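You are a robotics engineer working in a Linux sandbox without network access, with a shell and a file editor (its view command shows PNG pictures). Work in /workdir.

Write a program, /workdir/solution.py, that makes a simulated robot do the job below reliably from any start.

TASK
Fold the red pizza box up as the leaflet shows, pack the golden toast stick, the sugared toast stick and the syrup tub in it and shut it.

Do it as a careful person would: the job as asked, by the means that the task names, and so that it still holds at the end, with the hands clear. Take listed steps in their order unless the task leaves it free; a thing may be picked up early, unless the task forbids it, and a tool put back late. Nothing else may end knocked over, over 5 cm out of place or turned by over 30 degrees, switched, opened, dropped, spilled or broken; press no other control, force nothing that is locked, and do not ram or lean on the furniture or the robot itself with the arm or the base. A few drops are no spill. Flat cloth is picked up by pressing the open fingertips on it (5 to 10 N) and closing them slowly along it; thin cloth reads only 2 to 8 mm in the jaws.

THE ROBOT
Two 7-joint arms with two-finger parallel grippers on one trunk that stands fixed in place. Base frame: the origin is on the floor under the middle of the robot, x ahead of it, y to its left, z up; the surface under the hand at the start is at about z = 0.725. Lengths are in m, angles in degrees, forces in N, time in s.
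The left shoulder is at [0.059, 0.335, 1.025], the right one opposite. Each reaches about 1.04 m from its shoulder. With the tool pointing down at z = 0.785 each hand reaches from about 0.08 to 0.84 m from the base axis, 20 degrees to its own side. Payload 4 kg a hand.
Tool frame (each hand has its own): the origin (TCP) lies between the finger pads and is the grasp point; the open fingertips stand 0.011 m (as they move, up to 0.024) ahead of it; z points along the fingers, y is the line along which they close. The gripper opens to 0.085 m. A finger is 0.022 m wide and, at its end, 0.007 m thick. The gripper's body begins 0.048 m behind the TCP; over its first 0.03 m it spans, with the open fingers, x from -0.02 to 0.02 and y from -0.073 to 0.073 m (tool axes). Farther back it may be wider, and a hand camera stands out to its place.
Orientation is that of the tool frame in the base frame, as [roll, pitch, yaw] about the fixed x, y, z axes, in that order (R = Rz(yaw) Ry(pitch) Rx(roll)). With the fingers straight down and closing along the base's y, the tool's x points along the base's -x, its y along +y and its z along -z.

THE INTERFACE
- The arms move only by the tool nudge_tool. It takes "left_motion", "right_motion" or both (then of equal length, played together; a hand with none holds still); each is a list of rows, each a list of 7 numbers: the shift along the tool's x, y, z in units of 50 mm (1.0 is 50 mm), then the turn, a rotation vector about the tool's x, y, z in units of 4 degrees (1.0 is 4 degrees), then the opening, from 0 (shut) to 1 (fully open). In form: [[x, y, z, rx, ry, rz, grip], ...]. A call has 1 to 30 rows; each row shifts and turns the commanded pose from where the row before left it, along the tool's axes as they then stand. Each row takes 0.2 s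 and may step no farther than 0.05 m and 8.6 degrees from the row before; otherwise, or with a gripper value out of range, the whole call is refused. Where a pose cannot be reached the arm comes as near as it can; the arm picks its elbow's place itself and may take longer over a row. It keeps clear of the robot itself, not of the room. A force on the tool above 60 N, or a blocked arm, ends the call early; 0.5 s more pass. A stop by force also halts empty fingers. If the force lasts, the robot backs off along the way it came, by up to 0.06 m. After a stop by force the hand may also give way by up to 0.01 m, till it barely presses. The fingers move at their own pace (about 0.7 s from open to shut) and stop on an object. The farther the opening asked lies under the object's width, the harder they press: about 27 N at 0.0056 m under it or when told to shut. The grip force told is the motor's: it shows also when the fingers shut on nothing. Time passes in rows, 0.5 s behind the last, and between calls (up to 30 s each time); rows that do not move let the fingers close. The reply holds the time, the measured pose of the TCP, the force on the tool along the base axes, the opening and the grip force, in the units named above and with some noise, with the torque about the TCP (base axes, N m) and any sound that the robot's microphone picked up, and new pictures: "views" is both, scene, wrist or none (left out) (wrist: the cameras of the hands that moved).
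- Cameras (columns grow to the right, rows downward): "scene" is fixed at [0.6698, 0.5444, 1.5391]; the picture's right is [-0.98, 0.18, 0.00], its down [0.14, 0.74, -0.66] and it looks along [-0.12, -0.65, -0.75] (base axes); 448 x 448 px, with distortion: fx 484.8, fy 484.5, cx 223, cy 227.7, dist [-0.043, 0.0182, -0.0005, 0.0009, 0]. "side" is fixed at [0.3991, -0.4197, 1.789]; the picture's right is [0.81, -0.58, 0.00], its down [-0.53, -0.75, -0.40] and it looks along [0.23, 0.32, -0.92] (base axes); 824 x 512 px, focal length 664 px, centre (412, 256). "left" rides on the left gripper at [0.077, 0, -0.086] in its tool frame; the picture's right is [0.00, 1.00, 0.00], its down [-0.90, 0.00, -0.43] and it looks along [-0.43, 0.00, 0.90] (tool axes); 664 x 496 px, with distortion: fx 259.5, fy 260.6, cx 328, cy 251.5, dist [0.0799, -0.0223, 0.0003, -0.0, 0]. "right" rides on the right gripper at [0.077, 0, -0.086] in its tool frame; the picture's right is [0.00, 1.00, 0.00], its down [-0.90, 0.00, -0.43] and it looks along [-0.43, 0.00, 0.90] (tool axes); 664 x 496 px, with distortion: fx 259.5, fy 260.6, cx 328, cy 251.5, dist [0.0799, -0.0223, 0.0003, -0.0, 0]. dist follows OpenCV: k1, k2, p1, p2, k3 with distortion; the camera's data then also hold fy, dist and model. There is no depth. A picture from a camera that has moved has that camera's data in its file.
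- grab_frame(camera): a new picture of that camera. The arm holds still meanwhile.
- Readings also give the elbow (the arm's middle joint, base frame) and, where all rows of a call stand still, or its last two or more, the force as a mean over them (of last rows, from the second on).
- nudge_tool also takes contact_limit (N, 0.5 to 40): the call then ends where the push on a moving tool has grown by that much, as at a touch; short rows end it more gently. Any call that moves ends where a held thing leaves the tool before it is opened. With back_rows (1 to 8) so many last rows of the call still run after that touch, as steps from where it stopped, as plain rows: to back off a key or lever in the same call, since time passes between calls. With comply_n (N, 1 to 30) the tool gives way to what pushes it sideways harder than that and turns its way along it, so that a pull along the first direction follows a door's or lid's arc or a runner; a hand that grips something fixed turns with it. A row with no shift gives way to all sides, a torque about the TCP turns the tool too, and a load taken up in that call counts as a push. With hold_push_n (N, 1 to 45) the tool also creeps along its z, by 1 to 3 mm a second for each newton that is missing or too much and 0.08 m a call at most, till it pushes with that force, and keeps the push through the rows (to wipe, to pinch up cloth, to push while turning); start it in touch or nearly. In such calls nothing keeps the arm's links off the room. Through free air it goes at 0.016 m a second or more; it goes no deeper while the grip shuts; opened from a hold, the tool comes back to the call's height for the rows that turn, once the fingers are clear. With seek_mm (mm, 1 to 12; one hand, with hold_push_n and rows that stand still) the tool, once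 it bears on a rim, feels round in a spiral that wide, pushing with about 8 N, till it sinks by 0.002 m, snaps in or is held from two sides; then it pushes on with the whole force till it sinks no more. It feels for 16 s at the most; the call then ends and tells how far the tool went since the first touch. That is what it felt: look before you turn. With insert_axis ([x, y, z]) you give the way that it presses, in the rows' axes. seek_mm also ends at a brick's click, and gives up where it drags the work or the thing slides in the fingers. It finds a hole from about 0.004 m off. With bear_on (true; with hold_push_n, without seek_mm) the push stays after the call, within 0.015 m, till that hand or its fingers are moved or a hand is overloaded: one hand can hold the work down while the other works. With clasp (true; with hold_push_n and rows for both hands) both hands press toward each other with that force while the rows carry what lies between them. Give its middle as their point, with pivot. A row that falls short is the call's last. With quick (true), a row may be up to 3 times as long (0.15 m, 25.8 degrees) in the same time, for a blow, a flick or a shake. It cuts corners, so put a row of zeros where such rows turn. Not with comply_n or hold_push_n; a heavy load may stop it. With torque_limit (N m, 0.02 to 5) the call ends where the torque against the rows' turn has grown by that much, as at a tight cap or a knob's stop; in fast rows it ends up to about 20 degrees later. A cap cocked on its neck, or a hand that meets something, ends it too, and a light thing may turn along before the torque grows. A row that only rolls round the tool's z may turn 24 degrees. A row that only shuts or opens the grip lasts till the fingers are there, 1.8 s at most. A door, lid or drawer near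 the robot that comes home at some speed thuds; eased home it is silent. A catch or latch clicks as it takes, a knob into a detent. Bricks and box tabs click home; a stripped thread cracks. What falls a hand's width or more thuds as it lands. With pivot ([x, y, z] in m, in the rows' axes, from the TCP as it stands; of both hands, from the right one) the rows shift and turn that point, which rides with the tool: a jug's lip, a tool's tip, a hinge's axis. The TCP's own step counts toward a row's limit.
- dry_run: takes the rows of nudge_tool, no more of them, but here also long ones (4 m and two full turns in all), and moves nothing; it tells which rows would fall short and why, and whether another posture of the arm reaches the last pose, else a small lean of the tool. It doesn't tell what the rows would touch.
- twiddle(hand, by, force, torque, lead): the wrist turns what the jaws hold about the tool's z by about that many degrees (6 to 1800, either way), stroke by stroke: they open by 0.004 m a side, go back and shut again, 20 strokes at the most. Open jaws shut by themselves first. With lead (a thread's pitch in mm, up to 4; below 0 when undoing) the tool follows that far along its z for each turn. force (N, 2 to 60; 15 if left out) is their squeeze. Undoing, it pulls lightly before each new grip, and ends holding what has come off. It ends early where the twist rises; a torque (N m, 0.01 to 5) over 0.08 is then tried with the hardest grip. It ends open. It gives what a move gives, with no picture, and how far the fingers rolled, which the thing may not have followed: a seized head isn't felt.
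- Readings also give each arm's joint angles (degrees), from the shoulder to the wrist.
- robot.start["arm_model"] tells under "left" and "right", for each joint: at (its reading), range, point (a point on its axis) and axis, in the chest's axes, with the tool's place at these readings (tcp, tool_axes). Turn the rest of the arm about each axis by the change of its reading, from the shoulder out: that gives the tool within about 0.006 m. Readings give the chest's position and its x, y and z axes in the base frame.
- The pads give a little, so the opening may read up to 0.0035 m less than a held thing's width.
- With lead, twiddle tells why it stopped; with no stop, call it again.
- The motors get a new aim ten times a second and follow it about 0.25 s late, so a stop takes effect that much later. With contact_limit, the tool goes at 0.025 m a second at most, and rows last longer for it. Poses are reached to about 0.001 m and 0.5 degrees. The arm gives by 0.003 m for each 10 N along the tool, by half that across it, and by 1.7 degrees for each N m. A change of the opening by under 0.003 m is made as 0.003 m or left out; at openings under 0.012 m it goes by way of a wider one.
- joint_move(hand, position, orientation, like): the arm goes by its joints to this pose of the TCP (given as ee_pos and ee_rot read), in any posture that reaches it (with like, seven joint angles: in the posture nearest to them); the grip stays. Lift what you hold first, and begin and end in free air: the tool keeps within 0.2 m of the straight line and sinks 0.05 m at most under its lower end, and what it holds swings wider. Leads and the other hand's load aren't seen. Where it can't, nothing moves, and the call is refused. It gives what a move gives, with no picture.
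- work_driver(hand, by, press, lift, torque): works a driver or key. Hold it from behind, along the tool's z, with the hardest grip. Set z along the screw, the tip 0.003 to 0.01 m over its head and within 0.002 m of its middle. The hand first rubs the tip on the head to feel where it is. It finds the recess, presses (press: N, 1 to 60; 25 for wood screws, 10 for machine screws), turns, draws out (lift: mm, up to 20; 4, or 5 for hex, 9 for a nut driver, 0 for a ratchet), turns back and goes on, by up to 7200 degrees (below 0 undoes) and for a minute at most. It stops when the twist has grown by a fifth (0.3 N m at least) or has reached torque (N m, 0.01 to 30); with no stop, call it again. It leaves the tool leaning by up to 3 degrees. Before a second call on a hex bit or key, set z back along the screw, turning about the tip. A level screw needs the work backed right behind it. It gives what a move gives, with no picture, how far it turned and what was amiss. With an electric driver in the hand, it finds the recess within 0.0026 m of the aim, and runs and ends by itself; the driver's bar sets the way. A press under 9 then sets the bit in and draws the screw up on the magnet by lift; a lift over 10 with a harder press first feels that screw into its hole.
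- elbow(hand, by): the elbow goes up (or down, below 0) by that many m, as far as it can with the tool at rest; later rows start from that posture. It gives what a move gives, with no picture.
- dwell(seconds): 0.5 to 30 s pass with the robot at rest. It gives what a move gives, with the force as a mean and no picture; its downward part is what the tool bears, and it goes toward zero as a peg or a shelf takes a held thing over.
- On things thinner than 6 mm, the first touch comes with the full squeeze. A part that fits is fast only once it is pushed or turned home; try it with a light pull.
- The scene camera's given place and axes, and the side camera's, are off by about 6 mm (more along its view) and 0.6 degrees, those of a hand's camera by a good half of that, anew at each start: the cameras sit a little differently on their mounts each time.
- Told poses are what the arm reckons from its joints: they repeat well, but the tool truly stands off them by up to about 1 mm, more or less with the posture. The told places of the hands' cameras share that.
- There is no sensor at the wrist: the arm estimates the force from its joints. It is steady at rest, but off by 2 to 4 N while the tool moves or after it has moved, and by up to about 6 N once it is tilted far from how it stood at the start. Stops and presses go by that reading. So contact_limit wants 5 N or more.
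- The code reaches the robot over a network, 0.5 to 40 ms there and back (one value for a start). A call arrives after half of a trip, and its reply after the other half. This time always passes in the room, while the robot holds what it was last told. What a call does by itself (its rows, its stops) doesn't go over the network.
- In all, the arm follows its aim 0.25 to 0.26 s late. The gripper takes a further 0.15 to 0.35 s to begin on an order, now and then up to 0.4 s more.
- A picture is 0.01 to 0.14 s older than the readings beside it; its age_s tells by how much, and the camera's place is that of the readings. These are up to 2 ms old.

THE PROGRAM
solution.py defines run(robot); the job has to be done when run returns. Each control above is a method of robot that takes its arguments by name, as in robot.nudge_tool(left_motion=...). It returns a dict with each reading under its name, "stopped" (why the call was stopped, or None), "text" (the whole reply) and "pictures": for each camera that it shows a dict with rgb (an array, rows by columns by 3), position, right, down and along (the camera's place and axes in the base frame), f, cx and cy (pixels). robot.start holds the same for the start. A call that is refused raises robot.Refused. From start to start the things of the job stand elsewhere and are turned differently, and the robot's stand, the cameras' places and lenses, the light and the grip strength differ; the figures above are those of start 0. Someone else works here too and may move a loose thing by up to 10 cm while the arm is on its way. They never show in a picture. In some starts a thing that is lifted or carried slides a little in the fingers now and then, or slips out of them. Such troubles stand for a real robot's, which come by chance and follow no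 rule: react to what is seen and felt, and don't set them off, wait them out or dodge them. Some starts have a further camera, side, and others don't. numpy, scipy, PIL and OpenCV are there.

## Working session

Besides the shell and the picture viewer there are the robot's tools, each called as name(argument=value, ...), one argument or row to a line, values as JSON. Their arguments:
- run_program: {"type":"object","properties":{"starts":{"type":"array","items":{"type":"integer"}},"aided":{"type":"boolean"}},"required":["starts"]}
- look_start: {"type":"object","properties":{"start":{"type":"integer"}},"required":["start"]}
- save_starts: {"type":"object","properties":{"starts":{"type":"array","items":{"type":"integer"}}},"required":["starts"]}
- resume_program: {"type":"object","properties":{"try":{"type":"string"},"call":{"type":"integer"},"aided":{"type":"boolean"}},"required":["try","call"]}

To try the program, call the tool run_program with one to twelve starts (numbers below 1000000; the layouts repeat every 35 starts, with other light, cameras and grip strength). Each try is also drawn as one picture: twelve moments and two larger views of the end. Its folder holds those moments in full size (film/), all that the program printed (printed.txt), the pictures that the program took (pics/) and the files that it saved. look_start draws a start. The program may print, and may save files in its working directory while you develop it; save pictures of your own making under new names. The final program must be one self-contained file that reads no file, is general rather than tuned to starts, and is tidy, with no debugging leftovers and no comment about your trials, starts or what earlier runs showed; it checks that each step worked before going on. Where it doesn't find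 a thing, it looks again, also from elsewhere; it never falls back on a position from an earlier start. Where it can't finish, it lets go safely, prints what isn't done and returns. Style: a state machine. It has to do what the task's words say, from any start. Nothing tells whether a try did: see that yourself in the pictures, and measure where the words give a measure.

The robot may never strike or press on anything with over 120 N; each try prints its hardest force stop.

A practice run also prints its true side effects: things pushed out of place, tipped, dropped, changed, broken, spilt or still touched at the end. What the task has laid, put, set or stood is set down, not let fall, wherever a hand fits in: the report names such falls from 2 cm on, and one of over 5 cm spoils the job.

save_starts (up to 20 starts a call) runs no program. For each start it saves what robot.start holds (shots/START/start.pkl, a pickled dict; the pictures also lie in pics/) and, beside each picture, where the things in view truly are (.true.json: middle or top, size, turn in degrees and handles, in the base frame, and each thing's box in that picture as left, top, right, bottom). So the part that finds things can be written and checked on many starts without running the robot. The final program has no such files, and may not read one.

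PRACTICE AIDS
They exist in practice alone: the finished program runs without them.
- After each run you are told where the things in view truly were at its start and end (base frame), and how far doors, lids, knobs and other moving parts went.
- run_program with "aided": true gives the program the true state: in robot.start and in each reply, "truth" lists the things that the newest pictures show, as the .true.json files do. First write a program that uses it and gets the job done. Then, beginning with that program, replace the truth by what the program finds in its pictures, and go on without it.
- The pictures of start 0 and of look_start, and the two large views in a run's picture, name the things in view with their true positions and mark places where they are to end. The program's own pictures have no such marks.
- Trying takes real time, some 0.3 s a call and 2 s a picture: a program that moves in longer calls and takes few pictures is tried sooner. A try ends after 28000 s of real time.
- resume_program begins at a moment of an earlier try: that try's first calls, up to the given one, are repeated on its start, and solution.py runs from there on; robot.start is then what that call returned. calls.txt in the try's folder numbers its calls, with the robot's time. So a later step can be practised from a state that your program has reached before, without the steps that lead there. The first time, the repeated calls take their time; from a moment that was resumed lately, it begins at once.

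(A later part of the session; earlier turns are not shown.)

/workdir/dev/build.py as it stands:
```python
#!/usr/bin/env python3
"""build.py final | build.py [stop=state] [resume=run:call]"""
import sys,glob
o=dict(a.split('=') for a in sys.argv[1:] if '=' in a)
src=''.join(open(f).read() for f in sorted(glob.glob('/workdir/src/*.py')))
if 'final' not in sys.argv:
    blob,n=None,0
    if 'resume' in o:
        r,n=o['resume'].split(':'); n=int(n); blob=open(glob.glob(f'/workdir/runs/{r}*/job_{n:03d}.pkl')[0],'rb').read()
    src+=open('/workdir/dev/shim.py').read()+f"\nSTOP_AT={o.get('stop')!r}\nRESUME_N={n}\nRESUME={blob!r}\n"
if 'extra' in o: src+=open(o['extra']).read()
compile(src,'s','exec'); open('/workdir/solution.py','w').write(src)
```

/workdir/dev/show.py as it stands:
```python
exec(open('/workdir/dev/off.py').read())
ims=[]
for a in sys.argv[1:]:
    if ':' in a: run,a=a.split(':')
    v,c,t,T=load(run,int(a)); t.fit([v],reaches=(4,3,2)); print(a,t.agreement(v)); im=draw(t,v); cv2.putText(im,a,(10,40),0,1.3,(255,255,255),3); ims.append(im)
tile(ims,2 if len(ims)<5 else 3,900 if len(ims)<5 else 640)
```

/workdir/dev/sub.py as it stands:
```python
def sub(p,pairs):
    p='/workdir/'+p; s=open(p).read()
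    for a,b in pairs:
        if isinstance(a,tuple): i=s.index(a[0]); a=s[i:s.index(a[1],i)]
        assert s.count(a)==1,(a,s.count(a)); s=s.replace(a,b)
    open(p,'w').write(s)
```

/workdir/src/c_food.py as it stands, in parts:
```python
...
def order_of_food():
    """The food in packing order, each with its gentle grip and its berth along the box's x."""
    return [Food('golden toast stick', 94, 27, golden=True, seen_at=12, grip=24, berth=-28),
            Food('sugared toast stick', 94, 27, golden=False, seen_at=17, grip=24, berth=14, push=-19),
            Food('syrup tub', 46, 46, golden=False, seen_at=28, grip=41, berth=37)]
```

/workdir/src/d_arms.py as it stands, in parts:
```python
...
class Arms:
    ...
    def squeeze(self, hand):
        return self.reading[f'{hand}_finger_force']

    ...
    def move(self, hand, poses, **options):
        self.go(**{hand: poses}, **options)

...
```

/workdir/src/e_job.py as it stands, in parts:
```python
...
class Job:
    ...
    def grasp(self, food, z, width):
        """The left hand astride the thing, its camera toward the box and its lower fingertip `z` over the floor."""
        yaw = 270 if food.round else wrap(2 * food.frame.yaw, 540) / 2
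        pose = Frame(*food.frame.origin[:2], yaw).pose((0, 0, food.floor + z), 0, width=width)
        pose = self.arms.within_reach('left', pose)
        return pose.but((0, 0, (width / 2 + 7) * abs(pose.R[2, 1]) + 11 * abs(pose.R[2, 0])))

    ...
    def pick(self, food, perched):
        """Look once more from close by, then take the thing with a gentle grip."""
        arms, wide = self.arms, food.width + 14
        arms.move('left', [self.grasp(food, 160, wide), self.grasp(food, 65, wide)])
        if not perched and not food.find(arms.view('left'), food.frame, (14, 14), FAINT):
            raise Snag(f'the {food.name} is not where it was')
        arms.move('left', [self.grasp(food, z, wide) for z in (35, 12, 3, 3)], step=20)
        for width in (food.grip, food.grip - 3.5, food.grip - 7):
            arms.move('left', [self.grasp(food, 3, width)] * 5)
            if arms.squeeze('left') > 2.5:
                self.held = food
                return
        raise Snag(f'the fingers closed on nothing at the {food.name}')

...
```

```bash
cd /workdir; grep "SQ" runs/055_start7/log.txt; ls runs/055_start7/pics | grep png; grep -h "pick<pack\|carry<lay\|lay<" runs/050_start31/log.txt | cut -c1-90
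```

```text
SQ 27 27.5 0.1
SQ 24 26.0 6.0
SQ 21 25.3 15.6
SQ 18 24.0 18.1
SQ 15 22.5 25.6
SQ 10 22.5 25.1
SQ 41 41.300000000000004 0.0
SQ 24 24.5 0.0
341_right.png
345_left.png
348_left.png
360_left.png
 [302] 602s pick<pack l [-151 -222   74] e[1 0 1] F[ 1 -1 -0] w41/0 || 512 -68 178 FW=89 W
 [305] 604s pick<pack l [-150 -223   10] e[ 1 -1 -1] F[-0 -2  0] w41/0 || 512 -68 178 FW=8
 [306] 606s pick<pack l [-150 -223   11] e[ 0 -0  0] F[-1 -3 -0] w26/6 || 512 -68 178 FW=8
 [307] 607s carry<lay l [-150 -223   48] e[ 1 -1 -0] F[ 0 -0 -2] w26/6 || 512 -68 178 FW=8
 [308] 610s carry<lay l [-26  -1  71] e[ 2 -1 -1] F[-0 -1  0] w26/6 || 512 -68 178 FW=89 W
 [311] 613s carry<lay l [-26  -1   6] e[ 2 -1 -0] F[ 1 -1  0] w26/6 || 512 -68 178 FW=89 W
 [312] 616s lay<pack l [-26  -1 100] e[ 2 -1  0] F[ 1 -2 -1] w34/0 || 512 -68 178 FW=89 WT
 [321] 626s pick<pack l [-213 -230   73] e[ 1  0 -0] F[ 1 -2  0] w41/0 || 512 -68 178 WT=8
 [324] 628s pick<pack l [-213 -228   11] e[-0  1 -0] F[ 1 -1 -1] w41/0 || 512 -68 178 FW=8
 [325] 630s pick<pack l [-213 -228   12] e[-0  1  1] F[ 1 -1  1] w26/9 || 512 -68 178 FW=8
 [326] 632s carry<lay l [-212 -228   48] e[0 1 0] F[ 1 -2 -1] w26/8 || 512 -68 178 WT=89 L
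 [327] 635s carry<lay l [15 -1 72] e[ 1 -1 -0] F[ 0 -1 -2] w26/8 || 512 -68 178 FW=89 WT=8
 [330] 639s carry<lay l [15 -0  7] e[ 1 -0  0] F[ 1 -1  0] w26/8 || 512 -68 178 FW=89 WT=8
 [331] 640s carry<lay l [-4 -1  7] e[ 1 -1  0] F[ 1 -2 -1] w26/9 || 512 -68 178 FW=89 WT=8
 [332] 643s lay<pack l [ -3  -1 100] e[ 2 -1 -0] F[ 0  0 -1] w33/0 || 512 -68 178 FW=89 WT
 [341] 653s pick<pack l [-277 -238   79] e[-1  1  1] F[-1 -2 -1] w60/0 || 512 -68 178 LF=5
 [344] 655s pick<pack l [-276 -237   16] e[ 0  1 -0] F[ 0 -1 -2] w60/0 || 512 -68 178 LF=5
 [345] 657s pick<pack l [-276 -237   16] e[-0  1  1] F[ 2 -1  2] w45/18 || 512 -68 178 LF=
 [346] 658s carry<lay l [-276 -238   52] e[0 0 1] F[-1 -0 -1] w45/18 || 512 -68 178 LF=55 
 [347] 662s carry<lay l [39 -1 71] e[ 2 -1 -1] F[ 0 -1 -0] w45/18 || 512 -68 178 FW=89 WT=
 [350] 666s carry<lay l [38 -1 12] e[ 1 -1  6] F[ 3 -4  9] w45/18 || 512 -68 179 FW=89 WT=
 [351] 668s lay<pack l [ 38  -2 101] e[ 2 -2  1] F[ 0 -1 -2] w52/0 || 512 -68 179 FW=89 WT
```

```bash
cd /workdir; cat > tmp/e.py <<'E'
import sys; sys.path.insert(0,'dev')
from sub import sub
sub('src/e_job.py',[
("""        for width in (food.grip, food.grip - 3.5, food.grip - 7):
            arms.move('left', [self.grasp(food, 3, width)] * 5)
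            if arms.squeeze('left') > 2.5:
""","""        for width in range(food.grip, food.grip - 9, -1):
            arms.move('left', [self.grasp(food, 3, width + 4)] * 3 + [self.grasp(food, 3, width)] * 5)
            if arms.squeeze('left') > 2:
"""),
("then take the thing with a gentle grip.","then close on the thing by steps, so that it is held but not dented."),
])
sub('src/c_food.py',[("seen_at=12, grip=24","seen_at=12, grip=25"),("seen_at=17, grip=24","seen_at=17, grip=25")])
E
python3 tmp/e.py; python3 dev/build.py
```

```text
(no output)
```

run_program(
  starts=[10,11,12,13,14,15,16,17],
  aided=true,
)

```text
start 10: the program ran to its end; ended at 296 s after 147 calls; force stops 0; side effects: none; picture: runs/056_start10/film.png
truly, at the start (base frame, m): red pizza box middle [0.588, -0.243, 0.726], turned -162.0 degrees; golden toast stick middle [0.608, 0.126, 0.743], turned 100.0 degrees; red pizza box inside top [0.589, -0.245, 0.728], turned -162.0 degrees; sugared toast stick middle [0.549, 0.119, 0.743], turned 91.0 degrees; syrup tub middle [0.484, 0.112, 0.747], turned 96.0 degrees; red pizza box right side middle [0.491, -0.275, 0.726], turned to -0.0 degrees (shut 90.0, open 0.0); red pizza box right front ear middle [0.458, -0.172, 0.726], turned to -0.0 degrees (shut 90.0, open 0.0); red pizza box front wall middle [0.555, -0.141, 0.726], turned to -0.0 degrees (shut 90.0, open 0.0); red pizza box right back ear middle [0.524, -0.376, 0.726], turned to 0.0 degrees (shut 90.0, open 0.0); red pizza box wall top middle [0.546, -0.114, 0.726], turned to -0.0 degrees (shut 90.0, open 0.0); red pizza box inner wall middle [0.538, -0.086, 0.726], turned to 0.0 degrees (shut 90.0, open 0.0); red pizza box back wall middle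 [0.621, -0.345, 0.726], turned to -0.0 degrees (shut 90.0, open 0.0); purple straw middle [0.57, 0.25, 0.8], turned 0.0 degrees; red pizza box left side middle [0.686, -0.212, 0.726], turned to -0.0 degrees (shut 90.0, open 0.0); red pizza box left front ear middle [0.652, -0.109, 0.726], turned to -0.0 degrees (shut 90.0, open 0.0); yellow straw middle [0.62, 0.25, 0.8], turned 0.0 degrees
truly, at the end (base frame, m): red pizza box middle [0.588, -0.243, 0.726], turned -162.0 degrees; golden toast stick middle [0.608, 0.126, 0.743], turned 100.0 degrees; red pizza box inside top [0.589, -0.245, 0.728], turned -162.0 degrees; sugared toast stick middle [0.549, 0.119, 0.743], turned 91.0 degrees; syrup tub middle [0.484, 0.112, 0.747], turned 96.0 degrees; purple straw middle [0.57, 0.25, 0.8], turned 0.0 degrees; yellow straw middle [0.62, 0.25, 0.8], turned 0.0 degrees; red pizza box right front ear middle [0.458, -0.172, 0.726], turned to -0.0 degrees (shut 90.0, open 0.0); red pizza box right side middle [0.491, -0.275, 0.726], turned to -0.0 degrees (shut 90.0, open 0.0); green straw middle [0.67, 0.25, 0.8], turned 0.0 degrees; purple straw cap middle [0.555, 0.32, 0.735], turned -90.0 degrees; serving slate middle [0.544, 0.118, 0.729], turned 96.0 degrees; straw holder middle [0.62, 0.25, 0.741], turned 0.0 degrees; red pizza box front wall middle [0.555, -0.141, 0.726], turned to -0.0 degrees (shut 90.0, open 0.0); red pizza box wall top middle [0.546, -0.114, 0.726], turned to -0.0 degrees (shut 90.0, open 0.0); green straw cap middle [0.62, 0.32, 0.735], turned -90.0 degrees
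truly, parts that move: red pizza box right side turns from 90 (shut) to 0 (open) degrees: -0 at the start, -0 to -0 on the way, -0 at the end; red pizza box right front ear turns from 90 (shut) to 0 (open) degrees: -0 at the start, -0 to -0 on the way, -0 at the end; red pizza box front wall turns from 90 (shut) to 0 (open) degrees: -0 at the start, -0 to -0 on the way, -0 at the end; red pizza box right back ear turns from 90 (shut) to 0 (open) degrees: 0 at the start, 0 to 0 on the way, 0 at the end; red pizza box wall top turns from 90 (shut) to 0 (open) degrees: -0 at the start, -0 to -0 on the way, -0 at the end; red pizza box inner wall turns from 90 (shut) to 0 (open) degrees: 0 at the start, 0 to 0 on the way, 0 at the end; red pizza box back wall turns from 90 (shut) to 0 (open) degrees: -0 at the start, -0 to -0 on the way, -0 at the end; red pizza box left side turns from 90 (shut) to 0 (open) degrees: -0 at the start, -0 to -0 on the way, -0 at the end
['folding the box', 'packing the golden toast stick', 'packing the sugared toast stick', 'packing the syrup tub', 'shutting the box']

start 11: the program ran to its end; ended at 479 s after 223 calls; force stops 0; side effects: none; picture: runs/056_start11/film.png
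truly, at the start (base frame, m): red pizza box middle [0.562, -0.142, 0.726], turned 174.0 degrees; golden toast stick middle [0.657, 0.131, 0.743], turned 85.0 degrees; red pizza box inside top [0.562, -0.143, 0.728], turned 174.0 degrees; sugared toast stick middle [0.598, 0.14, 0.743], turned 76.0 degrees; syrup tub middle [0.533, 0.15, 0.747], turned 81.0 degrees; purple straw middle [0.62, 0.35, 0.8], turned 0.0 degrees; yellow straw middle [0.67, 0.35, 0.8], turned 0.0 degrees; red pizza box right back ear middle [0.449, -0.237, 0.726], turned to 0.0 degrees (shut 90.0, open 0.0); red pizza box back wall middle [0.55, -0.248, 0.726], turned to -0.0 degrees (shut 90.0, open 0.0); red pizza box right side middle [0.46, -0.131, 0.726], turned to -0.0 degrees (shut 90.0, open 0.0); green straw middle [0.72, 0.35, 0.8], turned 0.0 degrees; red pizza box right lid wing middle [0.448, -0.343, 0.726], turned to 0.0 degrees (shut 90.0, open 0.0); red pizza box lid middle [0.539, -0.35, 0.726], turned to 0.0 degrees (shut 90.0, open 0.0); serving slate middle [0.593, 0.141, 0.729], turned 81.0 degrees; red pizza box left back ear middle [0.652, -0.259, 0.726], turned to 0.0 degrees (shut 90.0, open 0.0); straw holder middle [0.67, 0.35, 0.741], turned 0.0 degrees
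truly, at the end (base frame, m): red pizza box middle [0.514, -0.15, 0.726], turned -177.0 degrees; golden toast stick middle [0.657, 0.131, 0.743], turned 85.0 degrees; red pizza box inside top [0.514, -0.152, 0.728], turned -177.0 degrees; sugared toast stick middle [0.598, 0.14, 0.743], turned 76.0 degrees; syrup tub middle [0.533, 0.15, 0.747], turned 81.0 degrees; red pizza box right back ear middle [0.467, -0.229, 0.755], turned to 94.9 degrees (shut 90.0, open 0.0); red pizza box right side middle [0.434, -0.154, 0.752], turned to 83.5 degrees (shut 90.0, open 0.0); red pizza box left back ear middle [0.569, -0.229, 0.755], turned to 83.9 degrees (shut 90.0, open 0.0); red pizza box back wall middle [0.519, -0.257, 0.727], turned to 0.1 degrees (shut 90.0, open 0.0); red pizza box right front ear middle [0.459, -0.074, 0.755], turned to 88.1 degrees (shut 90.0, open 0.0); purple straw middle [0.62, 0.35, 0.8], turned 0.0 degrees; red pizza box left side middle [0.593, -0.146, 0.752], turned to 83.2 degrees (shut 90.0, open 0.0); red pizza box right lid wing middle [0.433, -0.367, 0.727], turned to 0.1 degrees (shut 90.0, open 0.0); red pizza box inner wall middle [0.507, -0.015, 0.788], turned to 19.5 degrees (shut 90.0, open 0.0); red pizza box lid middle [0.525, -0.359, 0.727], turned to -0.2 degrees (shut 90.0, open 0.0); red pizza box left front ear middle [0.56, -0.068, 0.755], turned to 86.4 degrees (shut 90.0, open 0.0)
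truly, parts that move: red pizza box right back ear turns from 90 (shut) to 0 (open) degrees: 0 at the start, -19.8 to 165 on the way, 94.9 at the end; red pizza box back wall turns from 90 (shut) to 0 (open) degrees: -0 at the start, -0 to 0.2 on the way, 0.1 at the end; red pizza box right side turns from 90 (shut) to 0 (open) degrees: -0 at the start, -0 to 143.4 on the way, 83.5 at the end; red pizza box right lid wing turns from 90 (shut) to 0 (open) degrees: 0 at the start, 0 to 0.1 on the way, 0.1 at the end; red pizza box lid turns from 90 (shut) to 0 (open) degrees: 0 at the start, -0.2 to 0.1 on the way, -0.2 at the end; red pizza box left back ear turns from 90 (shut) to 0 (open) degrees: 0 at the start, -19.2 to 146.5 on the way, 83.9 at the end; red pizza box left side turns from 90 (shut) to 0 (open) degrees: -0 at the start, -0 to 143.2 on the way, 83.2 at the end; red pizza box right front ear turns from 90 (shut) to 0 (open) degrees: -0 at the start, -19.8 to 153.6 on the way, 88.1 at the end
['folding the box', 'packing the golden toast stick', 'packing the sugared toast stick', 'packing the syrup tub', 'shutting the box']

start 12: the program ran to its end; ended at 554 s after 279 calls; force stops 0; side effects: none; picture: runs/056_start12/film.png
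truly, at the start (base frame, m): red pizza box middle [0.618, -0.195, 0.726], turned 155.0 degrees; golden toast stick middle [0.516, 0.18, 0.743], turned -118.0 degrees; red pizza box inside top [0.617, -0.197, 0.728], turned 155.0 degrees; sugared toast stick middle [0.567, 0.148, 0.743], turned -127.0 degrees; syrup tub middle [0.621, 0.113, 0.747], turned -122.0 degrees; purple straw middle [0.62, 0.3, 0.8], turned 0.0 degrees; yellow straw middle [0.67, 0.3, 0.8], turned 0.0 degrees; serving slate middle [0.571, 0.145, 0.729], turned -122.0 degrees; green straw middle [0.72, 0.3, 0.8], turned 0.0 degrees; purple straw cap middle [0.605, 0.37, 0.735], turned -90.0 degrees; straw holder middle [0.67, 0.3, 0.741], turned 0.0 degrees; red pizza box right side middle [0.525, -0.153, 0.726], turned to -0.0 degrees (shut 90.0, open 0.0); red pizza box right back ear middle [0.481, -0.25, 0.726], turned to 0.0 degrees (shut 90.0, open 0.0); green straw cap middle [0.67, 0.37, 0.735], turned -90.0 degrees; purple beaker lid middle [0.575, 0.455, 0.735], turned -90.0 degrees; red pizza box right front ear middle [0.57, -0.055, 0.726], turned to -0.0 degrees (shut 90.0, open 0.0)
truly, at the end (base frame, m): red pizza box middle [0.506, -0.177, 0.727], turned -180.0 degrees; golden toast stick middle [0.516, 0.18, 0.743], turned -118.0 degrees; red pizza box inside top [0.506, -0.179, 0.728], turned -180.0 degrees; sugared toast stick middle [0.567, 0.148, 0.743], turned -127.0 degrees; syrup tub middle [0.621, 0.113, 0.747], turned -122.0 degrees; red pizza box right back ear middle [0.456, -0.255, 0.755], turned to 91.5 degrees (shut 90.0, open 0.0); red pizza box right side middle [0.427, -0.177, 0.752], turned to 83.4 degrees (shut 90.0, open 0.0); red pizza box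 inner wall middle [0.506, -0.08, 0.791], turned to 65.8 degrees (shut 90.0, open 0.0); red pizza box left back ear middle [0.558, -0.258, 0.755], turned to 84.2 degrees (shut 90.0, open 0.0); purple straw middle [0.62, 0.3, 0.8], turned 0.0 degrees; red pizza box right front ear middle [0.456, -0.098, 0.755], turned to 88.0 degrees (shut 90.0, open 0.0); red pizza box back wall middle [0.507, -0.284, 0.727], turned to -0.0 degrees (shut 90.0, open 0.0); red pizza box left side middle [0.586, -0.177, 0.752], turned to 82.8 degrees (shut 90.0, open 0.0); red pizza box wall top middle [0.506, -0.063, 0.77], turned to 18.4 degrees (shut 90.0, open 0.0); red pizza box left front ear middle [0.557, -0.097, 0.755], turned to 86.3 degrees (shut 90.0, open 0.0); red pizza box front wall middle [0.506, -0.08, 0.747], turned to 51.8 degrees (shut 90.0, open 0.0)
truly, parts that move: red pizza box right side turns from 90 (shut) to 0 (open) degrees: -0 at the start, -0 to 143.3 on the way, 83.4 at the end; red pizza box right back ear turns from 90 (shut) to 0 (open) degrees: 0 at the start, -19.7 to 160.2 on the way, 91.5 at the end; red pizza box right front ear turns from 90 (shut) to 0 (open) degrees: -0 at the start, -19.8 to 154.2 on the way, 88 at the end; red pizza box right lid wing turns from 90 (shut) to 0 (open) degrees: 0 at the start, 0 to 0.2 on the way, 0.2 at the end; red pizza box back wall turns from 90 (shut) to 0 (open) degrees: -0 at the start, -0 to 0.3 on the way, -0 at the end; red pizza box lid turns from 90 (shut) to 0 (open) degrees: 0 at the start, -0.3 to 0 on the way, 0 at the end; red pizza box left back ear turns from 90 (shut) to 0 (open) degrees: 0 at the start, -15.6 to 148.2 on the way, 84.2 at the end; red pizza box left side turns from 90 (shut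) to 0 (open) degrees: -0 at the start, -0 to 141.9 on the way, 82.8 at the end
['folding the box', 'packing the golden toast stick', 'packing the sugared toast stick', 'packing the syrup tub', 'shutting the box']

start 13: the program ran to its end; ended at 541 s after 263 calls; force stops 0; side effects: none; picture: runs/056_start13/film.png
truly, at the start (base frame, m): red pizza box middle [0.665, -0.09, 0.726], turned 177.0 degrees; golden toast stick middle [0.561, 0.198, 0.743], turned -68.0 degrees; red pizza box inside top [0.665, -0.092, 0.728], turned 177.0 degrees; sugared toast stick middle [0.618, 0.217, 0.743], turned -77.0 degrees; syrup tub middle [0.68, 0.237, 0.747], turned -72.0 degrees; purple straw middle [0.67, 0.35, 0.8], turned 0.0 degrees; red pizza box right back ear middle [0.558, -0.192, 0.726], turned to 0.0 degrees (shut 90.0, open 0.0); yellow straw middle [0.72, 0.35, 0.8], turned 0.0 degrees; red pizza box right lid wing middle [0.564, -0.298, 0.726], turned to 0.0 degrees (shut 90.0, open 0.0); red pizza box right side middle [0.563, -0.086, 0.726], turned to -0.0 degrees (shut 90.0, open 0.0); green straw middle [0.77, 0.35, 0.8], turned 0.0 degrees; red pizza box back wall middle [0.66, -0.197, 0.726], turned to -0.0 degrees (shut 90.0, open 0.0); purple straw cap middle [0.655, 0.42, 0.735], turned -90.0 degrees; serving slate middle [0.623, 0.218, 0.729], turned -72.0 degrees; red pizza box lid middle [0.656, -0.299, 0.726], turned to 0.0 degrees (shut 90.0, open 0.0); straw holder middle [0.72, 0.35, 0.741], turned 0.0 degrees
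truly, at the end (base frame, m): red pizza box middle [0.485, -0.145, 0.726], turned -174.0 degrees; golden toast stick middle [0.561, 0.198, 0.743], turned -68.0 degrees; red pizza box inside top [0.485, -0.147, 0.728], turned -174.0 degrees; sugared toast stick middle [0.618, 0.217, 0.743], turned -77.0 degrees; syrup tub middle [0.68, 0.237, 0.747], turned -72.0 degrees; red pizza box right back ear middle [0.442, -0.226, 0.755], turned to 93.2 degrees (shut 90.0, open 0.0); red pizza box left back ear middle [0.545, -0.221, 0.755], turned to 83.5 degrees (shut 90.0, open 0.0); red pizza box right side middle [0.406, -0.153, 0.752], turned to 83.4 degrees (shut 90.0, open 0.0); red pizza box back wall middle [0.496, -0.252, 0.726], turned to 0.0 degrees (shut 90.0, open 0.0); red pizza box inner wall middle [0.476, -0.049, 0.79], turned to 67.0 degrees (shut 90.0, open 0.0); red pizza box left side middle [0.565, -0.137, 0.752], turned to 82.6 degrees (shut 90.0, open 0.0); red pizza box right front ear middle [0.427, -0.071, 0.755], turned to 88.0 degrees (shut 90.0, open 0.0); red pizza box lid middle [0.506, -0.353, 0.726], turned to -0.0 degrees (shut 90.0, open 0.0); red pizza box wall top middle [0.474, -0.031, 0.77], turned to 18.2 degrees (shut 90.0, open 0.0); red pizza box right lid wing middle [0.415, -0.365, 0.727], turned to 0.3 degrees (shut 90.0, open 0.0); red pizza box left front ear middle [0.528, -0.06, 0.756], turned to 86.0 degrees (shut 90.0, open 0.0)
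truly, parts that move: red pizza box right back ear turns from 90 (shut) to 0 (open) degrees: 0 at the start, -18.8 to 163.2 on the way, 93.2 at the end; red pizza box right lid wing turns from 90 (shut) to 0 (open) degrees: 0 at the start, 0 to 0.3 on the way, 0.3 at the end; red pizza box right side turns from 90 (shut) to 0 (open) degrees: -0 at the start, -0 to 143 on the way, 83.4 at the end; red pizza box back wall turns from 90 (shut) to 0 (open) degrees: -0 at the start, -0 to 0.3 on the way, 0 at the end; red pizza box lid turns from 90 (shut) to 0 (open) degrees: 0 at the start, -0.3 to 0 on the way, -0 at the end; red pizza box right front ear turns from 90 (shut) to 0 (open) degrees: -0 at the start, -18.8 to 155.6 on the way, 88 at the end; red pizza box lid flap turns from 90 (shut) to 0 (open) degrees: 0 at the start, 0 to 0 on the way, 0 at the end; red pizza box left back ear turns from 90 (shut) to 0 (open) degrees: 0 at the start, -14.5 to 146.8 on the way, 83.5 at the end
['folding the box', 'packing the golden toast stick', 'packing the sugared toast stick', 'packing the syrup tub', 'shutting the box']

start 14: the program ran to its end; ended at 733 s after 381 calls; force stops 0; side effects: none; picture: runs/056_start14/film.png
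truly, at the start (base frame, m): red pizza box middle [0.634, -0.205, 0.726], turned -172.0 degrees; golden toast stick middle [0.731, 0.132, 0.743], turned 104.0 degrees; red pizza box inside top [0.634, -0.207, 0.728], turned -172.0 degrees; sugared toast stick middle [0.672, 0.121, 0.743], turned 95.0 degrees; syrup tub middle [0.608, 0.11, 0.747], turned 100.0 degrees; purple straw middle [0.62, 0.25, 0.8], turned 0.0 degrees; yellow straw middle [0.67, 0.25, 0.8], turned 0.0 degrees; red pizza box right side middle [0.533, -0.22, 0.726], turned to -0.0 degrees (shut 90.0, open 0.0); green straw middle [0.72, 0.25, 0.8], turned 0.0 degrees; red pizza box right back ear middle [0.548, -0.325, 0.726], turned to 0.0 degrees (shut 90.0, open 0.0); straw holder middle [0.67, 0.25, 0.741], turned 0.0 degrees; serving slate middle [0.667, 0.12, 0.729], turned 100.0 degrees; purple straw cap middle [0.605, 0.32, 0.735], turned -90.0 degrees; red pizza box right front ear middle [0.518, -0.113, 0.726], turned to -0.0 degrees (shut 90.0, open 0.0); red pizza box back wall middle [0.649, -0.311, 0.726], turned to -0.0 degrees (shut 90.0, open 0.0); green straw cap middle [0.67, 0.32, 0.735], turned -90.0 degrees
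truly, at the end (base frame, m): red pizza box middle [0.513, -0.067, 0.726], turned 178.0 degrees; golden toast stick middle [0.559, -0.072, 0.738], turned 87.0 degrees; red pizza box inside top [0.513, -0.068, 0.728], turned 178.0 degrees; sugared toast stick middle [0.516, -0.067, 0.738], turned 89.0 degrees; syrup tub middle [0.476, -0.069, 0.742], turned -171.0 degrees; red pizza box lid middle [0.513, -0.073, 0.777], turned to 92.1 degrees (shut 90.0, open 0.0); red pizza box right lid wing middle [0.443, -0.067, 0.757], turned to 96.0 degrees (shut 90.0, open 0.0); red pizza box wall top middle [0.517, 0.012, 0.778], turned to 87.8 degrees (shut 90.0, open 0.0); red pizza box right side middle [0.437, -0.064, 0.752], turned to 89.3 degrees (shut 90.0, open 0.0); red pizza box right back ear middle [0.462, -0.143, 0.752], turned to 89.5 degrees (shut 90.0, open 0.0); red pizza box back wall middle [0.51, -0.149, 0.752], turned to 88.5 degrees (shut 90.0, open 0.0); purple straw middle [0.62, 0.25, 0.8], turned 0.0 degrees; red pizza box lid flap middle [0.516, 0.004, 0.755], turned to 87.8 degrees (shut 90.0, open 0.0); red pizza box right front ear middle [0.469, 0.014, 0.752], turned to 89.6 degrees (shut 90.0, open 0.0); red pizza box inner wall middle [0.516, 0.008, 0.753], turned to 91.4 degrees (shut 90.0, open 0.0); red pizza box front wall middle [0.517, 0.015, 0.752], turned to 89.4 degrees (shut 90.0, open 0.0)
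truly, parts that move: red pizza box right side turns from 90 (shut) to 0 (open) degrees: -0 at the start, -0 to 144 on the way, 89.3 at the end; red pizza box right back ear turns from 90 (shut) to 0 (open) degrees: 0 at the start, -21.5 to 159.8 on the way, 89.5 at the end; red pizza box right front ear turns from 90 (shut) to 0 (open) degrees: -0 at the start, -21.6 to 156.2 on the way, 89.6 at the end; red pizza box back wall turns from 90 (shut) to 0 (open) degrees: -0 at the start, -1.5 to 90.7 on the way, 88.5 at the end; red pizza box front wall turns from 90 (shut) to 0 (open) degrees: -0 at the start, -0.2 to 90.9 on the way, 89.4 at the end; red pizza box right lid wing turns from 90 (shut) to 0 (open) degrees: 0 at the start, 0 to 164.4 on the way, 96 at the end; red pizza box left side turns from 90 (shut) to 0 (open) degrees: -0 at the start, -0 to 142.4 on the way, 89.4 at the end; red pizza box left back ear turns from 90 (shut) to 0 (open) degrees: 0 at the start, -17 to 150.8 on the way, 89.5 at the end
DONE None

start 15: the program ran to its end; ended at 718 s after 379 calls; force stops 0; side effects: none; picture: runs/056_start15/film.png
truly, at the start (base frame, m): red pizza box middle [0.663, -0.115, 0.726], turned 159.0 degrees; golden toast stick middle [0.63, 0.149, 0.743], turned 111.0 degrees; red pizza box inside top [0.663, -0.116, 0.728], turned 159.0 degrees; sugared toast stick middle [0.573, 0.132, 0.743], turned 102.0 degrees; syrup tub middle [0.51, 0.113, 0.747], turned 107.0 degrees; purple straw middle [0.62, 0.3, 0.8], turned 0.0 degrees; red pizza box right back ear middle [0.529, -0.177, 0.726], turned to 0.0 degrees (shut 90.0, open 0.0); red pizza box right side middle [0.568, -0.077, 0.726], turned to -0.0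 degrees (shut 90.0, open 0.0); red pizza box right lid wing middle [0.5, -0.279, 0.726], turned to 0.0 degrees (shut 90.0, open 0.0); red pizza box back wall middle [0.624, -0.215, 0.726], turned to -0.0 degrees (shut 90.0, open 0.0); yellow straw middle [0.67, 0.3, 0.8], turned 0.0 degrees; red pizza box lid middle [0.587, -0.31, 0.726], turned to 0.0 degrees (shut 90.0, open 0.0); serving slate middle [0.568, 0.13, 0.729], turned 107.0 degrees; green straw middle [0.72, 0.3, 0.8], turned 0.0 degrees; red pizza box right front ear middle [0.608, 0.023, 0.726], turned to -0.0 degrees (shut 90.0, open 0.0); purple straw cap middle [0.605, 0.37, 0.735], turned -90.0 degrees
truly, at the end (base frame, m): red pizza box middle [0.513, -0.083, 0.726], turned 178.0 degrees; golden toast stick middle [0.562, -0.088, 0.738], turned 87.0 degrees; red pizza box inside top [0.513, -0.085, 0.728], turned 178.0 degrees; sugared toast stick middle [0.518, -0.084, 0.738], turned 89.0 degrees; syrup tub middle [0.474, -0.082, 0.742], turned -164.0 degrees; red pizza box lid middle [0.513, -0.09, 0.777], turned to 92.1 degrees (shut 90.0, open 0.0); red pizza box right lid wing middle [0.443, -0.084, 0.757], turned to 94.8 degrees (shut 90.0, open 0.0); red pizza box wall top middle [0.516, -0.005, 0.778], turned to 84.5 degrees (shut 90.0, open 0.0); red pizza box right side middle [0.437, -0.081, 0.752], turned to 89.3 degrees (shut 90.0, open 0.0); red pizza box right back ear middle [0.463, -0.16, 0.752], turned to 89.5 degrees (shut 90.0, open 0.0); red pizza box lid flap middle [0.516, -0.013, 0.755], turned to 87.8 degrees (shut 90.0, open 0.0); red pizza box back wall middle [0.511, -0.166, 0.752], turned to 88.3 degrees (shut 90.0, open 0.0); red pizza box right front ear middle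 [0.468, -0.004, 0.752], turned to 89.6 degrees (shut 90.0, open 0.0); red pizza box inner wall middle [0.516, -0.009, 0.753], turned to 94.7 degrees (shut 90.0, open 0.0); red pizza box front wall middle [0.516, -0.002, 0.752], turned to 89.5 degrees (shut 90.0, open 0.0); red pizza box left lid wing middle [0.585, -0.089, 0.757], turned to 90.7 degrees (shut 90.0, open 0.0)
truly, parts that move: red pizza box right back ear turns from 90 (shut) to 0 (open) degrees: 0 at the start, -21.5 to 159.2 on the way, 89.5 at the end; red pizza box right side turns from 90 (shut) to 0 (open) degrees: -0 at the start, -0 to 144 on the way, 89.3 at the end; red pizza box right lid wing turns from 90 (shut) to 0 (open) degrees: 0 at the start, 0 to 162.5 on the way, 94.8 at the end; red pizza box back wall turns from 90 (shut) to 0 (open) degrees: -0 at the start, -1.5 to 90.6 on the way, 88.3 at the end; red pizza box lid turns from 90 (shut) to 0 (open) degrees: 0 at the start, -1.8 to 92.1 on the way, 92.1 at the end; red pizza box right front ear turns from 90 (shut) to 0 (open) degrees: -0 at the start, -21.6 to 154 on the way, 89.6 at the end; red pizza box lid flap turns from 90 (shut) to 0 (open) degrees: 0 at the start, 0 to 105.7 on the way, 87.8 at the end; red pizza box left back ear turns from 90 (shut) to 0 (open) degrees: 0 at the start, -13 to 151.3 on the way, 89.5 at the end
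DONE None

start 16: the program ran to its end; ended at 771 s after 398 calls; force stops 0; side effects: none; picture: runs/056_start16/film.png
truly, at the start (base frame, m): red pizza box middle [0.574, -0.139, 0.726], turned 116.0 degrees; golden toast stick middle [0.626, 0.146, 0.743], turned 92.0 degrees; red pizza box inside top [0.572, -0.14, 0.728], turned 116.0 degrees; sugared toast stick middle [0.566, 0.148, 0.743], turned 83.0 degrees; syrup tub middle [0.501, 0.15, 0.747], turned 88.0 degrees; purple straw middle [0.62, 0.3, 0.8], turned 0.0 degrees; serving slate middle [0.561, 0.148, 0.729], turned 88.0 degrees; yellow straw middle [0.67, 0.3, 0.8], turned 0.0 degrees; green straw middle [0.72, 0.3, 0.8], turned 0.0 degrees; straw holder middle [0.67, 0.3, 0.741], turned 0.0 degrees; red pizza box right front ear middle [0.627, -0.001, 0.726], turned to -0.0 degrees (shut 90.0, open 0.0); purple straw cap middle [0.605, 0.37, 0.735], turned -90.0 degrees; red pizza box right side middle [0.53, -0.047, 0.726], turned to -0.0 degrees (shut 90.0, open 0.0); red pizza box back wall middle [0.477, -0.185, 0.726], turned to -0.0 degrees (shut 90.0, open 0.0); red pizza box lid middle [0.385, -0.229, 0.726], turned to 0.0 degrees (shut 90.0, open 0.0); red pizza box right back ear middle [0.434, -0.093, 0.726], turned to 0.0 degrees (shut 90.0, open 0.0)
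truly, at the end (base frame, m): red pizza box middle [0.511, -0.063, 0.726], turned 179.0 degrees; golden toast stick middle [0.558, -0.066, 0.738], turned 88.0 degrees; red pizza box inside top [0.511, -0.065, 0.728], turned 179.0 degrees; sugared toast stick middle [0.515, -0.062, 0.738], turned 89.0 degrees; syrup tub middle [0.473, -0.064, 0.742], turned 177.0 degrees; red pizza box lid middle [0.511, -0.07, 0.777], turned to 91.4 degrees (shut 90.0, open 0.0); red pizza box right lid wing middle [0.441, -0.065, 0.758], turned to 95.5 degrees (shut 90.0, open 0.0); red pizza box wall top middle [0.513, 0.015, 0.778], turned to 88.5 degrees (shut 90.0, open 0.0); red pizza box right side middle [0.435, -0.062, 0.752], turned to 89.2 degrees (shut 90.0, open 0.0); red pizza box right back ear middle [0.462, -0.141, 0.752], turned to 89.5 degrees (shut 90.0, open 0.0); red pizza box lid flap middle [0.513, 0.007, 0.756], turned to 88.5 degrees (shut 90.0, open 0.0); red pizza box back wall middle [0.51, -0.146, 0.752], turned to 88.7 degrees (shut 90.0, open 0.0); red pizza box right front ear middle [0.465, 0.016, 0.752], turned to 89.6 degrees (shut 90.0, open 0.0); red pizza box inner wall middle [0.513, 0.011, 0.752], turned to 90.7 degrees (shut 90.0, open 0.0); red pizza box front wall middle [0.513, 0.018, 0.752], turned to 89.4 degrees (shut 90.0, open 0.0); red pizza box left lid wing middle [0.583, -0.068, 0.758], turned to 90.5 degrees (shut 90.0, open 0.0)
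truly, parts that move: red pizza box right front ear turns from 90 (shut) to 0 (open) degrees: -0 at the start, -21.5 to 153.3 on the way, 89.6 at the end; red pizza box right side turns from 90 (shut) to 0 (open) degrees: -0 at the start, -0 to 144 on the way, 89.2 at the end; red pizza box back wall turns from 90 (shut) to 0 (open) degrees: -0 at the start, -1.5 to 90.5 on the way, 88.7 at the end; red pizza box lid turns from 90 (shut) to 0 (open) degrees: 0 at the start, -0.6 to 91.4 on the way, 91.4 at the end; red pizza box right back ear turns from 90 (shut) to 0 (open) degrees: 0 at the start, -21.4 to 159.6 on the way, 89.5 at the end; red pizza box right lid wing turns from 90 (shut) to 0 (open) degrees: 0 at the start, 0 to 163.3 on the way, 95.5 at the end; red pizza box left lid wing turns from 90 (shut) to 0 (open) degrees: 0 at the start, 0 to 162.6 on the way, 90.5 at the end; red pizza box left back ear turns from 90 (shut) to 0 (open) degrees: 0 at the start, -17.9 to 151.5 on the way, 89.5 at the end
DONE None

start 17: the program ran to its end; ended at 738 s after 377 calls; force stops 0; side effects: none; picture: runs/056_start17/film.png
truly, at the start (base frame, m): red pizza box middle [0.614, -0.132, 0.726], turned 98.0 degrees; golden toast stick middle [0.646, 0.162, 0.743], turned 145.0 degrees; red pizza box inside top [0.612, -0.133, 0.728], turned 98.0 degrees; sugared toast stick middle [0.608, 0.115, 0.743], turned 136.0 degrees; syrup tub middle [0.568, 0.064, 0.747], turned 141.0 degrees; purple straw middle [0.62, 0.3, 0.8], turned 0.0 degrees; yellow straw middle [0.67, 0.3, 0.8], turned 0.0 degrees; red pizza box back wall middle [0.508, -0.147, 0.726], turned to -0.0 degrees (shut 90.0, open 0.0); red pizza box left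 back ear middle [0.522, -0.248, 0.726], turned to 0.0 degrees (shut 90.0, open 0.0); red pizza box lid middle [0.407, -0.161, 0.726], turned to 0.0 degrees (shut 90.0, open 0.0); red pizza box right back ear middle [0.494, -0.046, 0.726], turned to 0.0 degrees (shut 90.0, open 0.0); green straw middle [0.72, 0.3, 0.8], turned 0.0 degrees; red pizza box left side middle [0.628, -0.234, 0.726], turned to -0.0 degrees (shut 90.0, open 0.0); red pizza box left lid wing middle [0.416, -0.252, 0.726], turned to 0.0 degrees (shut 90.0, open 0.0); purple straw cap middle [0.605, 0.37, 0.735], turned -90.0 degrees; red pizza box right lid wing middle [0.391, -0.071, 0.726], turned to 0.0 degrees (shut 90.0, open 0.0)
truly, at the end (base frame, m): red pizza box middle [0.512, -0.11, 0.726], turned 180.0 degrees; golden toast stick middle [0.558, -0.114, 0.738], turned 89.0 degrees; red pizza box inside top [0.512, -0.112, 0.728], turned 180.0 degrees; sugared toast stick middle [0.514, -0.112, 0.738], turned 91.0 degrees; syrup tub middle [0.473, -0.113, 0.742], turned -127.0 degrees; red pizza box lid middle [0.512, -0.116, 0.777], turned to 91.6 degrees (shut 90.0, open 0.0); red pizza box right lid wing middle [0.442, -0.113, 0.758], turned to 97.1 degrees (shut 90.0, open 0.0); red pizza box wall top middle [0.513, -0.032, 0.778], turned to 87.3 degrees (shut 90.0, open 0.0); red pizza box right side middle [0.435, -0.11, 0.752], turned to 89.2 degrees (shut 90.0, open 0.0); red pizza box right back ear middle [0.463, -0.188, 0.752], turned to 89.5 degrees (shut 90.0, open 0.0); red pizza box lid flap middle [0.513, -0.04, 0.756], turned to 88.3 degrees (shut 90.0, open 0.0); red pizza box back wall middle [0.511, -0.193, 0.752], turned to 88.7 degrees (shut 90.0, open 0.0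); red pizza box right front ear middle [0.465, -0.032, 0.752], turned to 89.6 degrees (shut 90.0, open 0.0); red pizza box inner wall middle [0.513, -0.036, 0.753], turned to 91.9 degrees (shut 90.0, open 0.0); red pizza box front wall middle [0.513, -0.028, 0.752], turned to 89.4 degrees (shut 90.0, open 0.0); red pizza box left lid wing middle [0.584, -0.114, 0.757], turned to 90.7 degrees (shut 90.0, open 0.0)
truly, parts that move: red pizza box back wall turns from 90 (shut) to 0 (open) degrees: -0 at the start, -1.2 to 90.9 on the way, 88.7 at the end; red pizza box left back ear turns from 90 (shut) to 0 (open) degrees: 0 at the start, -23.8 to 150.9 on the way, 89.5 at the end; red pizza box lid turns from 90 (shut) to 0 (open) degrees: 0 at the start, -6.2 to 91.6 on the way, 91.6 at the end; red pizza box right back ear turns from 90 (shut) to 0 (open) degrees: 0 at the start, -24.7 to 162.2 on the way, 89.5 at the end; red pizza box left side turns from 90 (shut) to 0 (open) degrees: -0 at the start, -0 to 144.9 on the way, 89.2 at the end; red pizza box left lid wing turns from 90 (shut) to 0 (open) degrees: 0 at the start, 0 to 164.8 on the way, 90.7 at the end; red pizza box right lid wing turns from 90 (shut) to 0 (open) degrees: 0 at the start, 0 to 166.2 on the way, 97.1 at the end; red pizza box lid flap turns from 90 (shut) to 0 (open) degrees: 0 at the start, 0 to 105.2 on the way, 88.3 at the end
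DONE None
```

```bash
cd /workdir; dev/s 056 | cut -c1-190 | awk '{c[$0]++; if(c[$0]<2) print}' | head -110
```

```text
--- 056_start10
 surve@0 calib@9
     CAL [(229, 2), (253, 2), (277, 4), (167, 55)] [[-1.1, -2.9, -3.5, 0.1, -0.2, -0.1], [2.7, 0.3, -3.0, -0.3, -0.1, 0.3]]
 surve@26 calib@38
     CAL [(227, 2), (253, 2), (276, 6), (164, 56)] [[-0.7, -2.9, -3.5, 0.1, -0.2, 0.0], [2.3, 0.2, -3.0, -0.3, -0.2, 0.4]]
 surve@55 calib@67
     CAL [(227, 2), (254, 2), (278, 5), (165, 53)] [[-0.7, -2.5, -3.5, 0.0, -0.3, 0.0], [2.3, 0.1, -2.9, -0.3, -0.2, 0.4]]
 surve@84 calib@96
     CAL [(227, 2), (253, 2), (278, 5), (163, 57)] [[-1.2, -3.3, -3.7, 0.1, -0.2, -0.1], [2.3, 0.1, -3.0, -0.3, -0.1, 0.3]]
 surve@113 calib@125
     CAL [(229, 2), (253, 2), (279, 4), (164, 57)] [[-1.1, -3.3, -3.8, 0.1, -0.2, -0.1], [2.4, 0.2, -3.0, -0.3, -0.1, 0.3]]
 surve@142
     TROUBLE finding the blank and the slate failed 5 times
--- 056_start11
     CAL [(258, 2), (217, 2), (205, 33), (195, 33)] [[6.3, -0.5, -8.2, -0.2, 1.2, -0.1], [0.9, -1.5, 2.9, 0.1, 0.4, -0.1]]
 sides@26 sides@62 sides@97 ears@102 ears@118 ears@137 front@141
     SEE 159 left ok (164, 0) at 516 -153 182.3 err 1.7 -3.0 -0.7 FW=5(1) IW=4(19) 1.9s
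 front@162
     SEE 170 left ok (220, 53) at 513 -176 182.2 err -1.5 -26.1 -0.8 0.7s
     SNAG roll_front: the box has been moved
 front@175
     SEE 179 right BAD (70, 132) at 514 -175 182.4 err -0.5 -24.7 -0.6 FW=28(42) IW=6(20) 5.1s
     SEE 179 right ok (223, 13) at 512 -148 182.5 err -1.9 1.6 -0.5 FW=37(42) IW=36(20) 1.7s
     SEE 183 left ok (216, 58) at 513 -175 182.2 err -1.5 -25.1 -0.8 0.7s
 front@188
     SEE 192 right BAD (68, 135) at 514 -175 182.4 err -0.3 -24.9 -0.6 FW=28(42) IW=15(20) 5.3s
     SEE 192 right ok (224, 13) at 512 -149 182.4 err -1.8 1.4 -0.6 FW=38(42) IW=41(20) 1.8s
     SEE 196 left ok (201, 59) at 513 -178 182.1 err -1.3 -28.2 -0.9 0.7s
 front@201
     SEE 209 left ok (208, 47) at 513 -178 182.1 err -1.3 -27.9 -0.9 0.6s
 front@214
     TROUBLE latching the front wall failed 4 times
--- 056_start12
     CAL [(244, 6), (219, 2), (237, 5), (194, 3)] [[2.5, -1.2, 4.4, 0.0, 0.3, -0.1], [0.5, -0.6, 4.8, 0.1, 0.1, -0.4]]
 sides@26 sides@62 sides@98 ears@103 ears@119 ears@138 front@142 front@165
     SNAG roll_front: the pinch has not closed on the front wall
 front@189
     SEE 193 right ok (197, 36) at 488 -185 182.8 err -1.4 0.2 -0.2 FW=69(51) IW=17(66) 5.1s
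 front@212
     SEE 216 right ok (190, 33) at 484 -181 183.2 err -2.2 0.3 -0.8 FW=75(52) IW=11(66) 5.0s
 front@235
     SEE 239 right ok (197, 21) at 482 -178 183.6 err -2.2 -0.3 -0.4 FW=85(52) IW=-2(66) 1.7s
 front@259
     SEE 263 right ok (183, 28) at 479 -177 184.2 err -1.7 -0.0 -0.8 FW=86(52) IW=-4(66) 5.1s
     SEE 274 right ok (197, 29) at 505 -177 179.8 err -1.5 -0.1 -0.2 FW=87(52) IW=-6(66) 5.0s
--- 056_start13
     CAL [(254, 1), (233, 3), (242, 3), (196, 1)] [[3.2, 0.1, 4.8, 0.4, 0.5, -0.5], [1.8, 1.2, -1.4, -0.1, 0.3, -0.7]]
 sides@26 sides@61 sides@96 ears@101 ears@117 ears@136 front@140 front@162
     SEE 170 left ok (224, 18) at 514 -148 181.9 err 0.2 -6.4 -1.1 0.3s
 front@185
     SEE 189 right ok (204, 28) at 491 -150 184.2 err -1.3 -0.1 -0.8 FW=70(51) IW=13(67) 5.4s
 front@208
     SEE 212 right ok (198, 24) at 488 -149 184.7 err -2.5 0.4 -0.3 FW=81(52) IW=1(67) 3.4s
 front@231
     SEE 235 right ok (190, 25) at 486 -147 184.9 err -2.0 0.1 -0.1 FW=85(52) IW=-4(67) 4.9s
 front@254
     SEE 258 right ok (191, 24) at 483 -145 185.5 err -2.2 0.1 -0.5 FW=85(52) IW=-4(67) 4.8s
--- 056_start14
     CAL [(201, 2), (261, 3), (295, 3), (199, 17)] [[5.0, 6.1, 0.5, -0.5, -0.3, 1.1], [-1.1, 4.6, 5.3, 0.3, -0.8, 0.6]]
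 sides@26 sides@62 sides@98 ears@103 ears@119 ears@138 front@142
     SEE 150 left ok (168, 2) at 517 -195 183.1 err 4.6 0.3 1.1 0.4s
     SEE 154 left ok (168, 2) at 517 -195 183.1 err 4.7 0.4 1.1 0.3s
 front@164
     SEE 172 left ok (235, 12) at 516 -190 183.0 err 2.5 4.7 1.0 0.3s
 tray@188 lid@193
     SEE 212 right ok (95, 0) at 499 -63 181.2 err -7.6 -3.0 1.2 0.3s
     SEE 216 right ok (96, 0) at 501 -66 181.2 err -7.6 -2.8 1.2 0.3s
     SEE 224 right ok (95, 0) at 502 -65 181.1 err -6.7 -2.2 1.1 LF=20(19) 1.0s
 lid@228
     SEE 241 right ok (155, 2) at 505 -68 181.3 err -4.8 -4.0 1.3 0.3s
 lid@253 lid@279 back@284
     SEE 293 right ok (171, 0) at 506 -68 180.9 err -4.9 -1.8 0.9 0.3s
     ARM 298 157 [157, 192, 199] [ 291.8 115.8 1302.9] [ 398. 25.9 1020.2] [ 324.9 -108.8 1266. ] [ 579.2 36.6 1152.4]
 back@299 pack@304 pack@323 pack@343 pack@362 shut@362 shut@377
     DONE None
--- 056_start15
     CAL [(243, 2), (213, 1), (229, 4), (193, 2)] [[-4.2, 6.3, -1.1, -0.1, -0.5, 0.3], [4.2, 1.3, 6.2, 0.0, 0.0, 0.2]]
 sides@26 sides@63 sides@98 ears@103 ears@119 ears@138 front@142 front@164
     SEE 172 left ok (185, 19) at 516 -202 182.7 err 1.1 4.6 0.7 0.4s
 tray@188 lid@193 lid@227 lid@252 lid@277 back@282
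     ARM 296 159 [159, 192, 200] [ 297.1 114.8 1297.9] [ 401.6 9.4 1019.9] [ 325.9 -114.9 1270. ] [ 584.7 20.1 1152. ]
 back@297 pack@302 pack@321 pack@341 pack@360 shut@360 shut@375
--- 056_start16
     CAL [(211, 3), (208, 4), (203, 3), (211, 4)] [[3.1, 1.5, 0.4, 0.1, 0.1, 0.6], [-0.6, -0.5, 7.2, -0.3, 0.3, 0.3]]
 sides@26 sides@61 sides@96 ears@101 ears@117 ears@136 front@140 front@163 tray@187 lid@192 lid@227 lid@252 lid@277 back@282 back@296 pack@301 pack@321
     FOOD 328 sugared toast stick (14, 14) False c=-0.06 floor 8.0
     SNAG pack: the sugared toast stick is not where it was
 pack@333
     FOOD 337 sugared toast stick (30, 30) False c=0.05 floor 8.0
     GAUGE False floor 8 err -1.3 -0.2 0.8 z 18 tilt 0
 pack@360 pack@379 shut@379 shut@394
--- 056_start17
     CAL [(199, 3), (214, 2), (204, 2), (207, 10)] [[3.8, 0.4, -4.9, 0.2, 0.2, 0.5], [-0.2, 0.5, -1.9, 0.0, -0.0, 0.2]]
 sides@26 sides@61 sides@96 ears@101 ears@117 ears@136 front@140 front@162 tray@186 lid@191 lid@226 lid@250 lid@275 back@280 back@295 pack@300
     FOOD 307 golden toast stick (14, 14) True c=0.40 floor 8.0 [640.3 161.6] err -5.7 -0.4 0.8 z 18
 pack@319 pack@339 pack@358 shut@358 shut@373
```

```bash
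cd /workdir; export OMP_NUM_THREADS=1; ls runs/056_start10/view_0[0-2]* runs/056_start11/view_0[0-2]* | xargs -n1 basename | tr '\n' ' '; grep -n "calibrate" runs/056_start11/log.txt | cut -c1-200 | head; python3 dev/show.py 056_start10:26 056_start11:22 056_start11:26 056_start11:170
```

```text
view_002_right.pkl view_004_left.pkl view_006_scene.pkl view_013_right.pkl view_017_right.pkl view_022_left.pkl view_026_left.pkl view_002_right.pkl view_004_left.pkl view_006_scene.pkl view_013_right.pkl view_017_right.pkl view_022_left.pkl view_026_left.pkl 3:== calibrate @ 9 t=19
5: [11] 23s station<calibrate l [ 164 -272  201] e[0 0 1] F[ 0 -0  0] w85/0 | r [ 45  40 169] e[ 0  0 -1] F[ 2 -0  0] w85/0 || 562 -142 174
7: [15] 30s station<calibrate l [ 164 -272  201] e[0 0 1] F[ 1 -0  1] w85/0 | r [-45  30 170] e[-1  0 -0] F[0 1 0] w85/0 || 562 -142 174
9: [20] 40s station<calibrate l [ 48  10 169] e[-0 -1 -1] F[ 0 -1  0] w85/0 | r [198 305 260] e[ 0 -0 -0] F[0 1 1] w0/28 || 562 -142 174
11: [24] 47s station<calibrate l [-15 -17 170] e[-1  0 -0] F[ 0 -0 -0] w85/0 | r [198 305 260] e[ 0 -0 -0] F[0 1 0] w0/28 || 562 -142 174
26 (np.int64(201), np.int64(12))
22 (np.int64(154), np.int64(73))
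26 (np.int64(149), np.int64(69))
170 (np.int64(199), np.int64(88))
```

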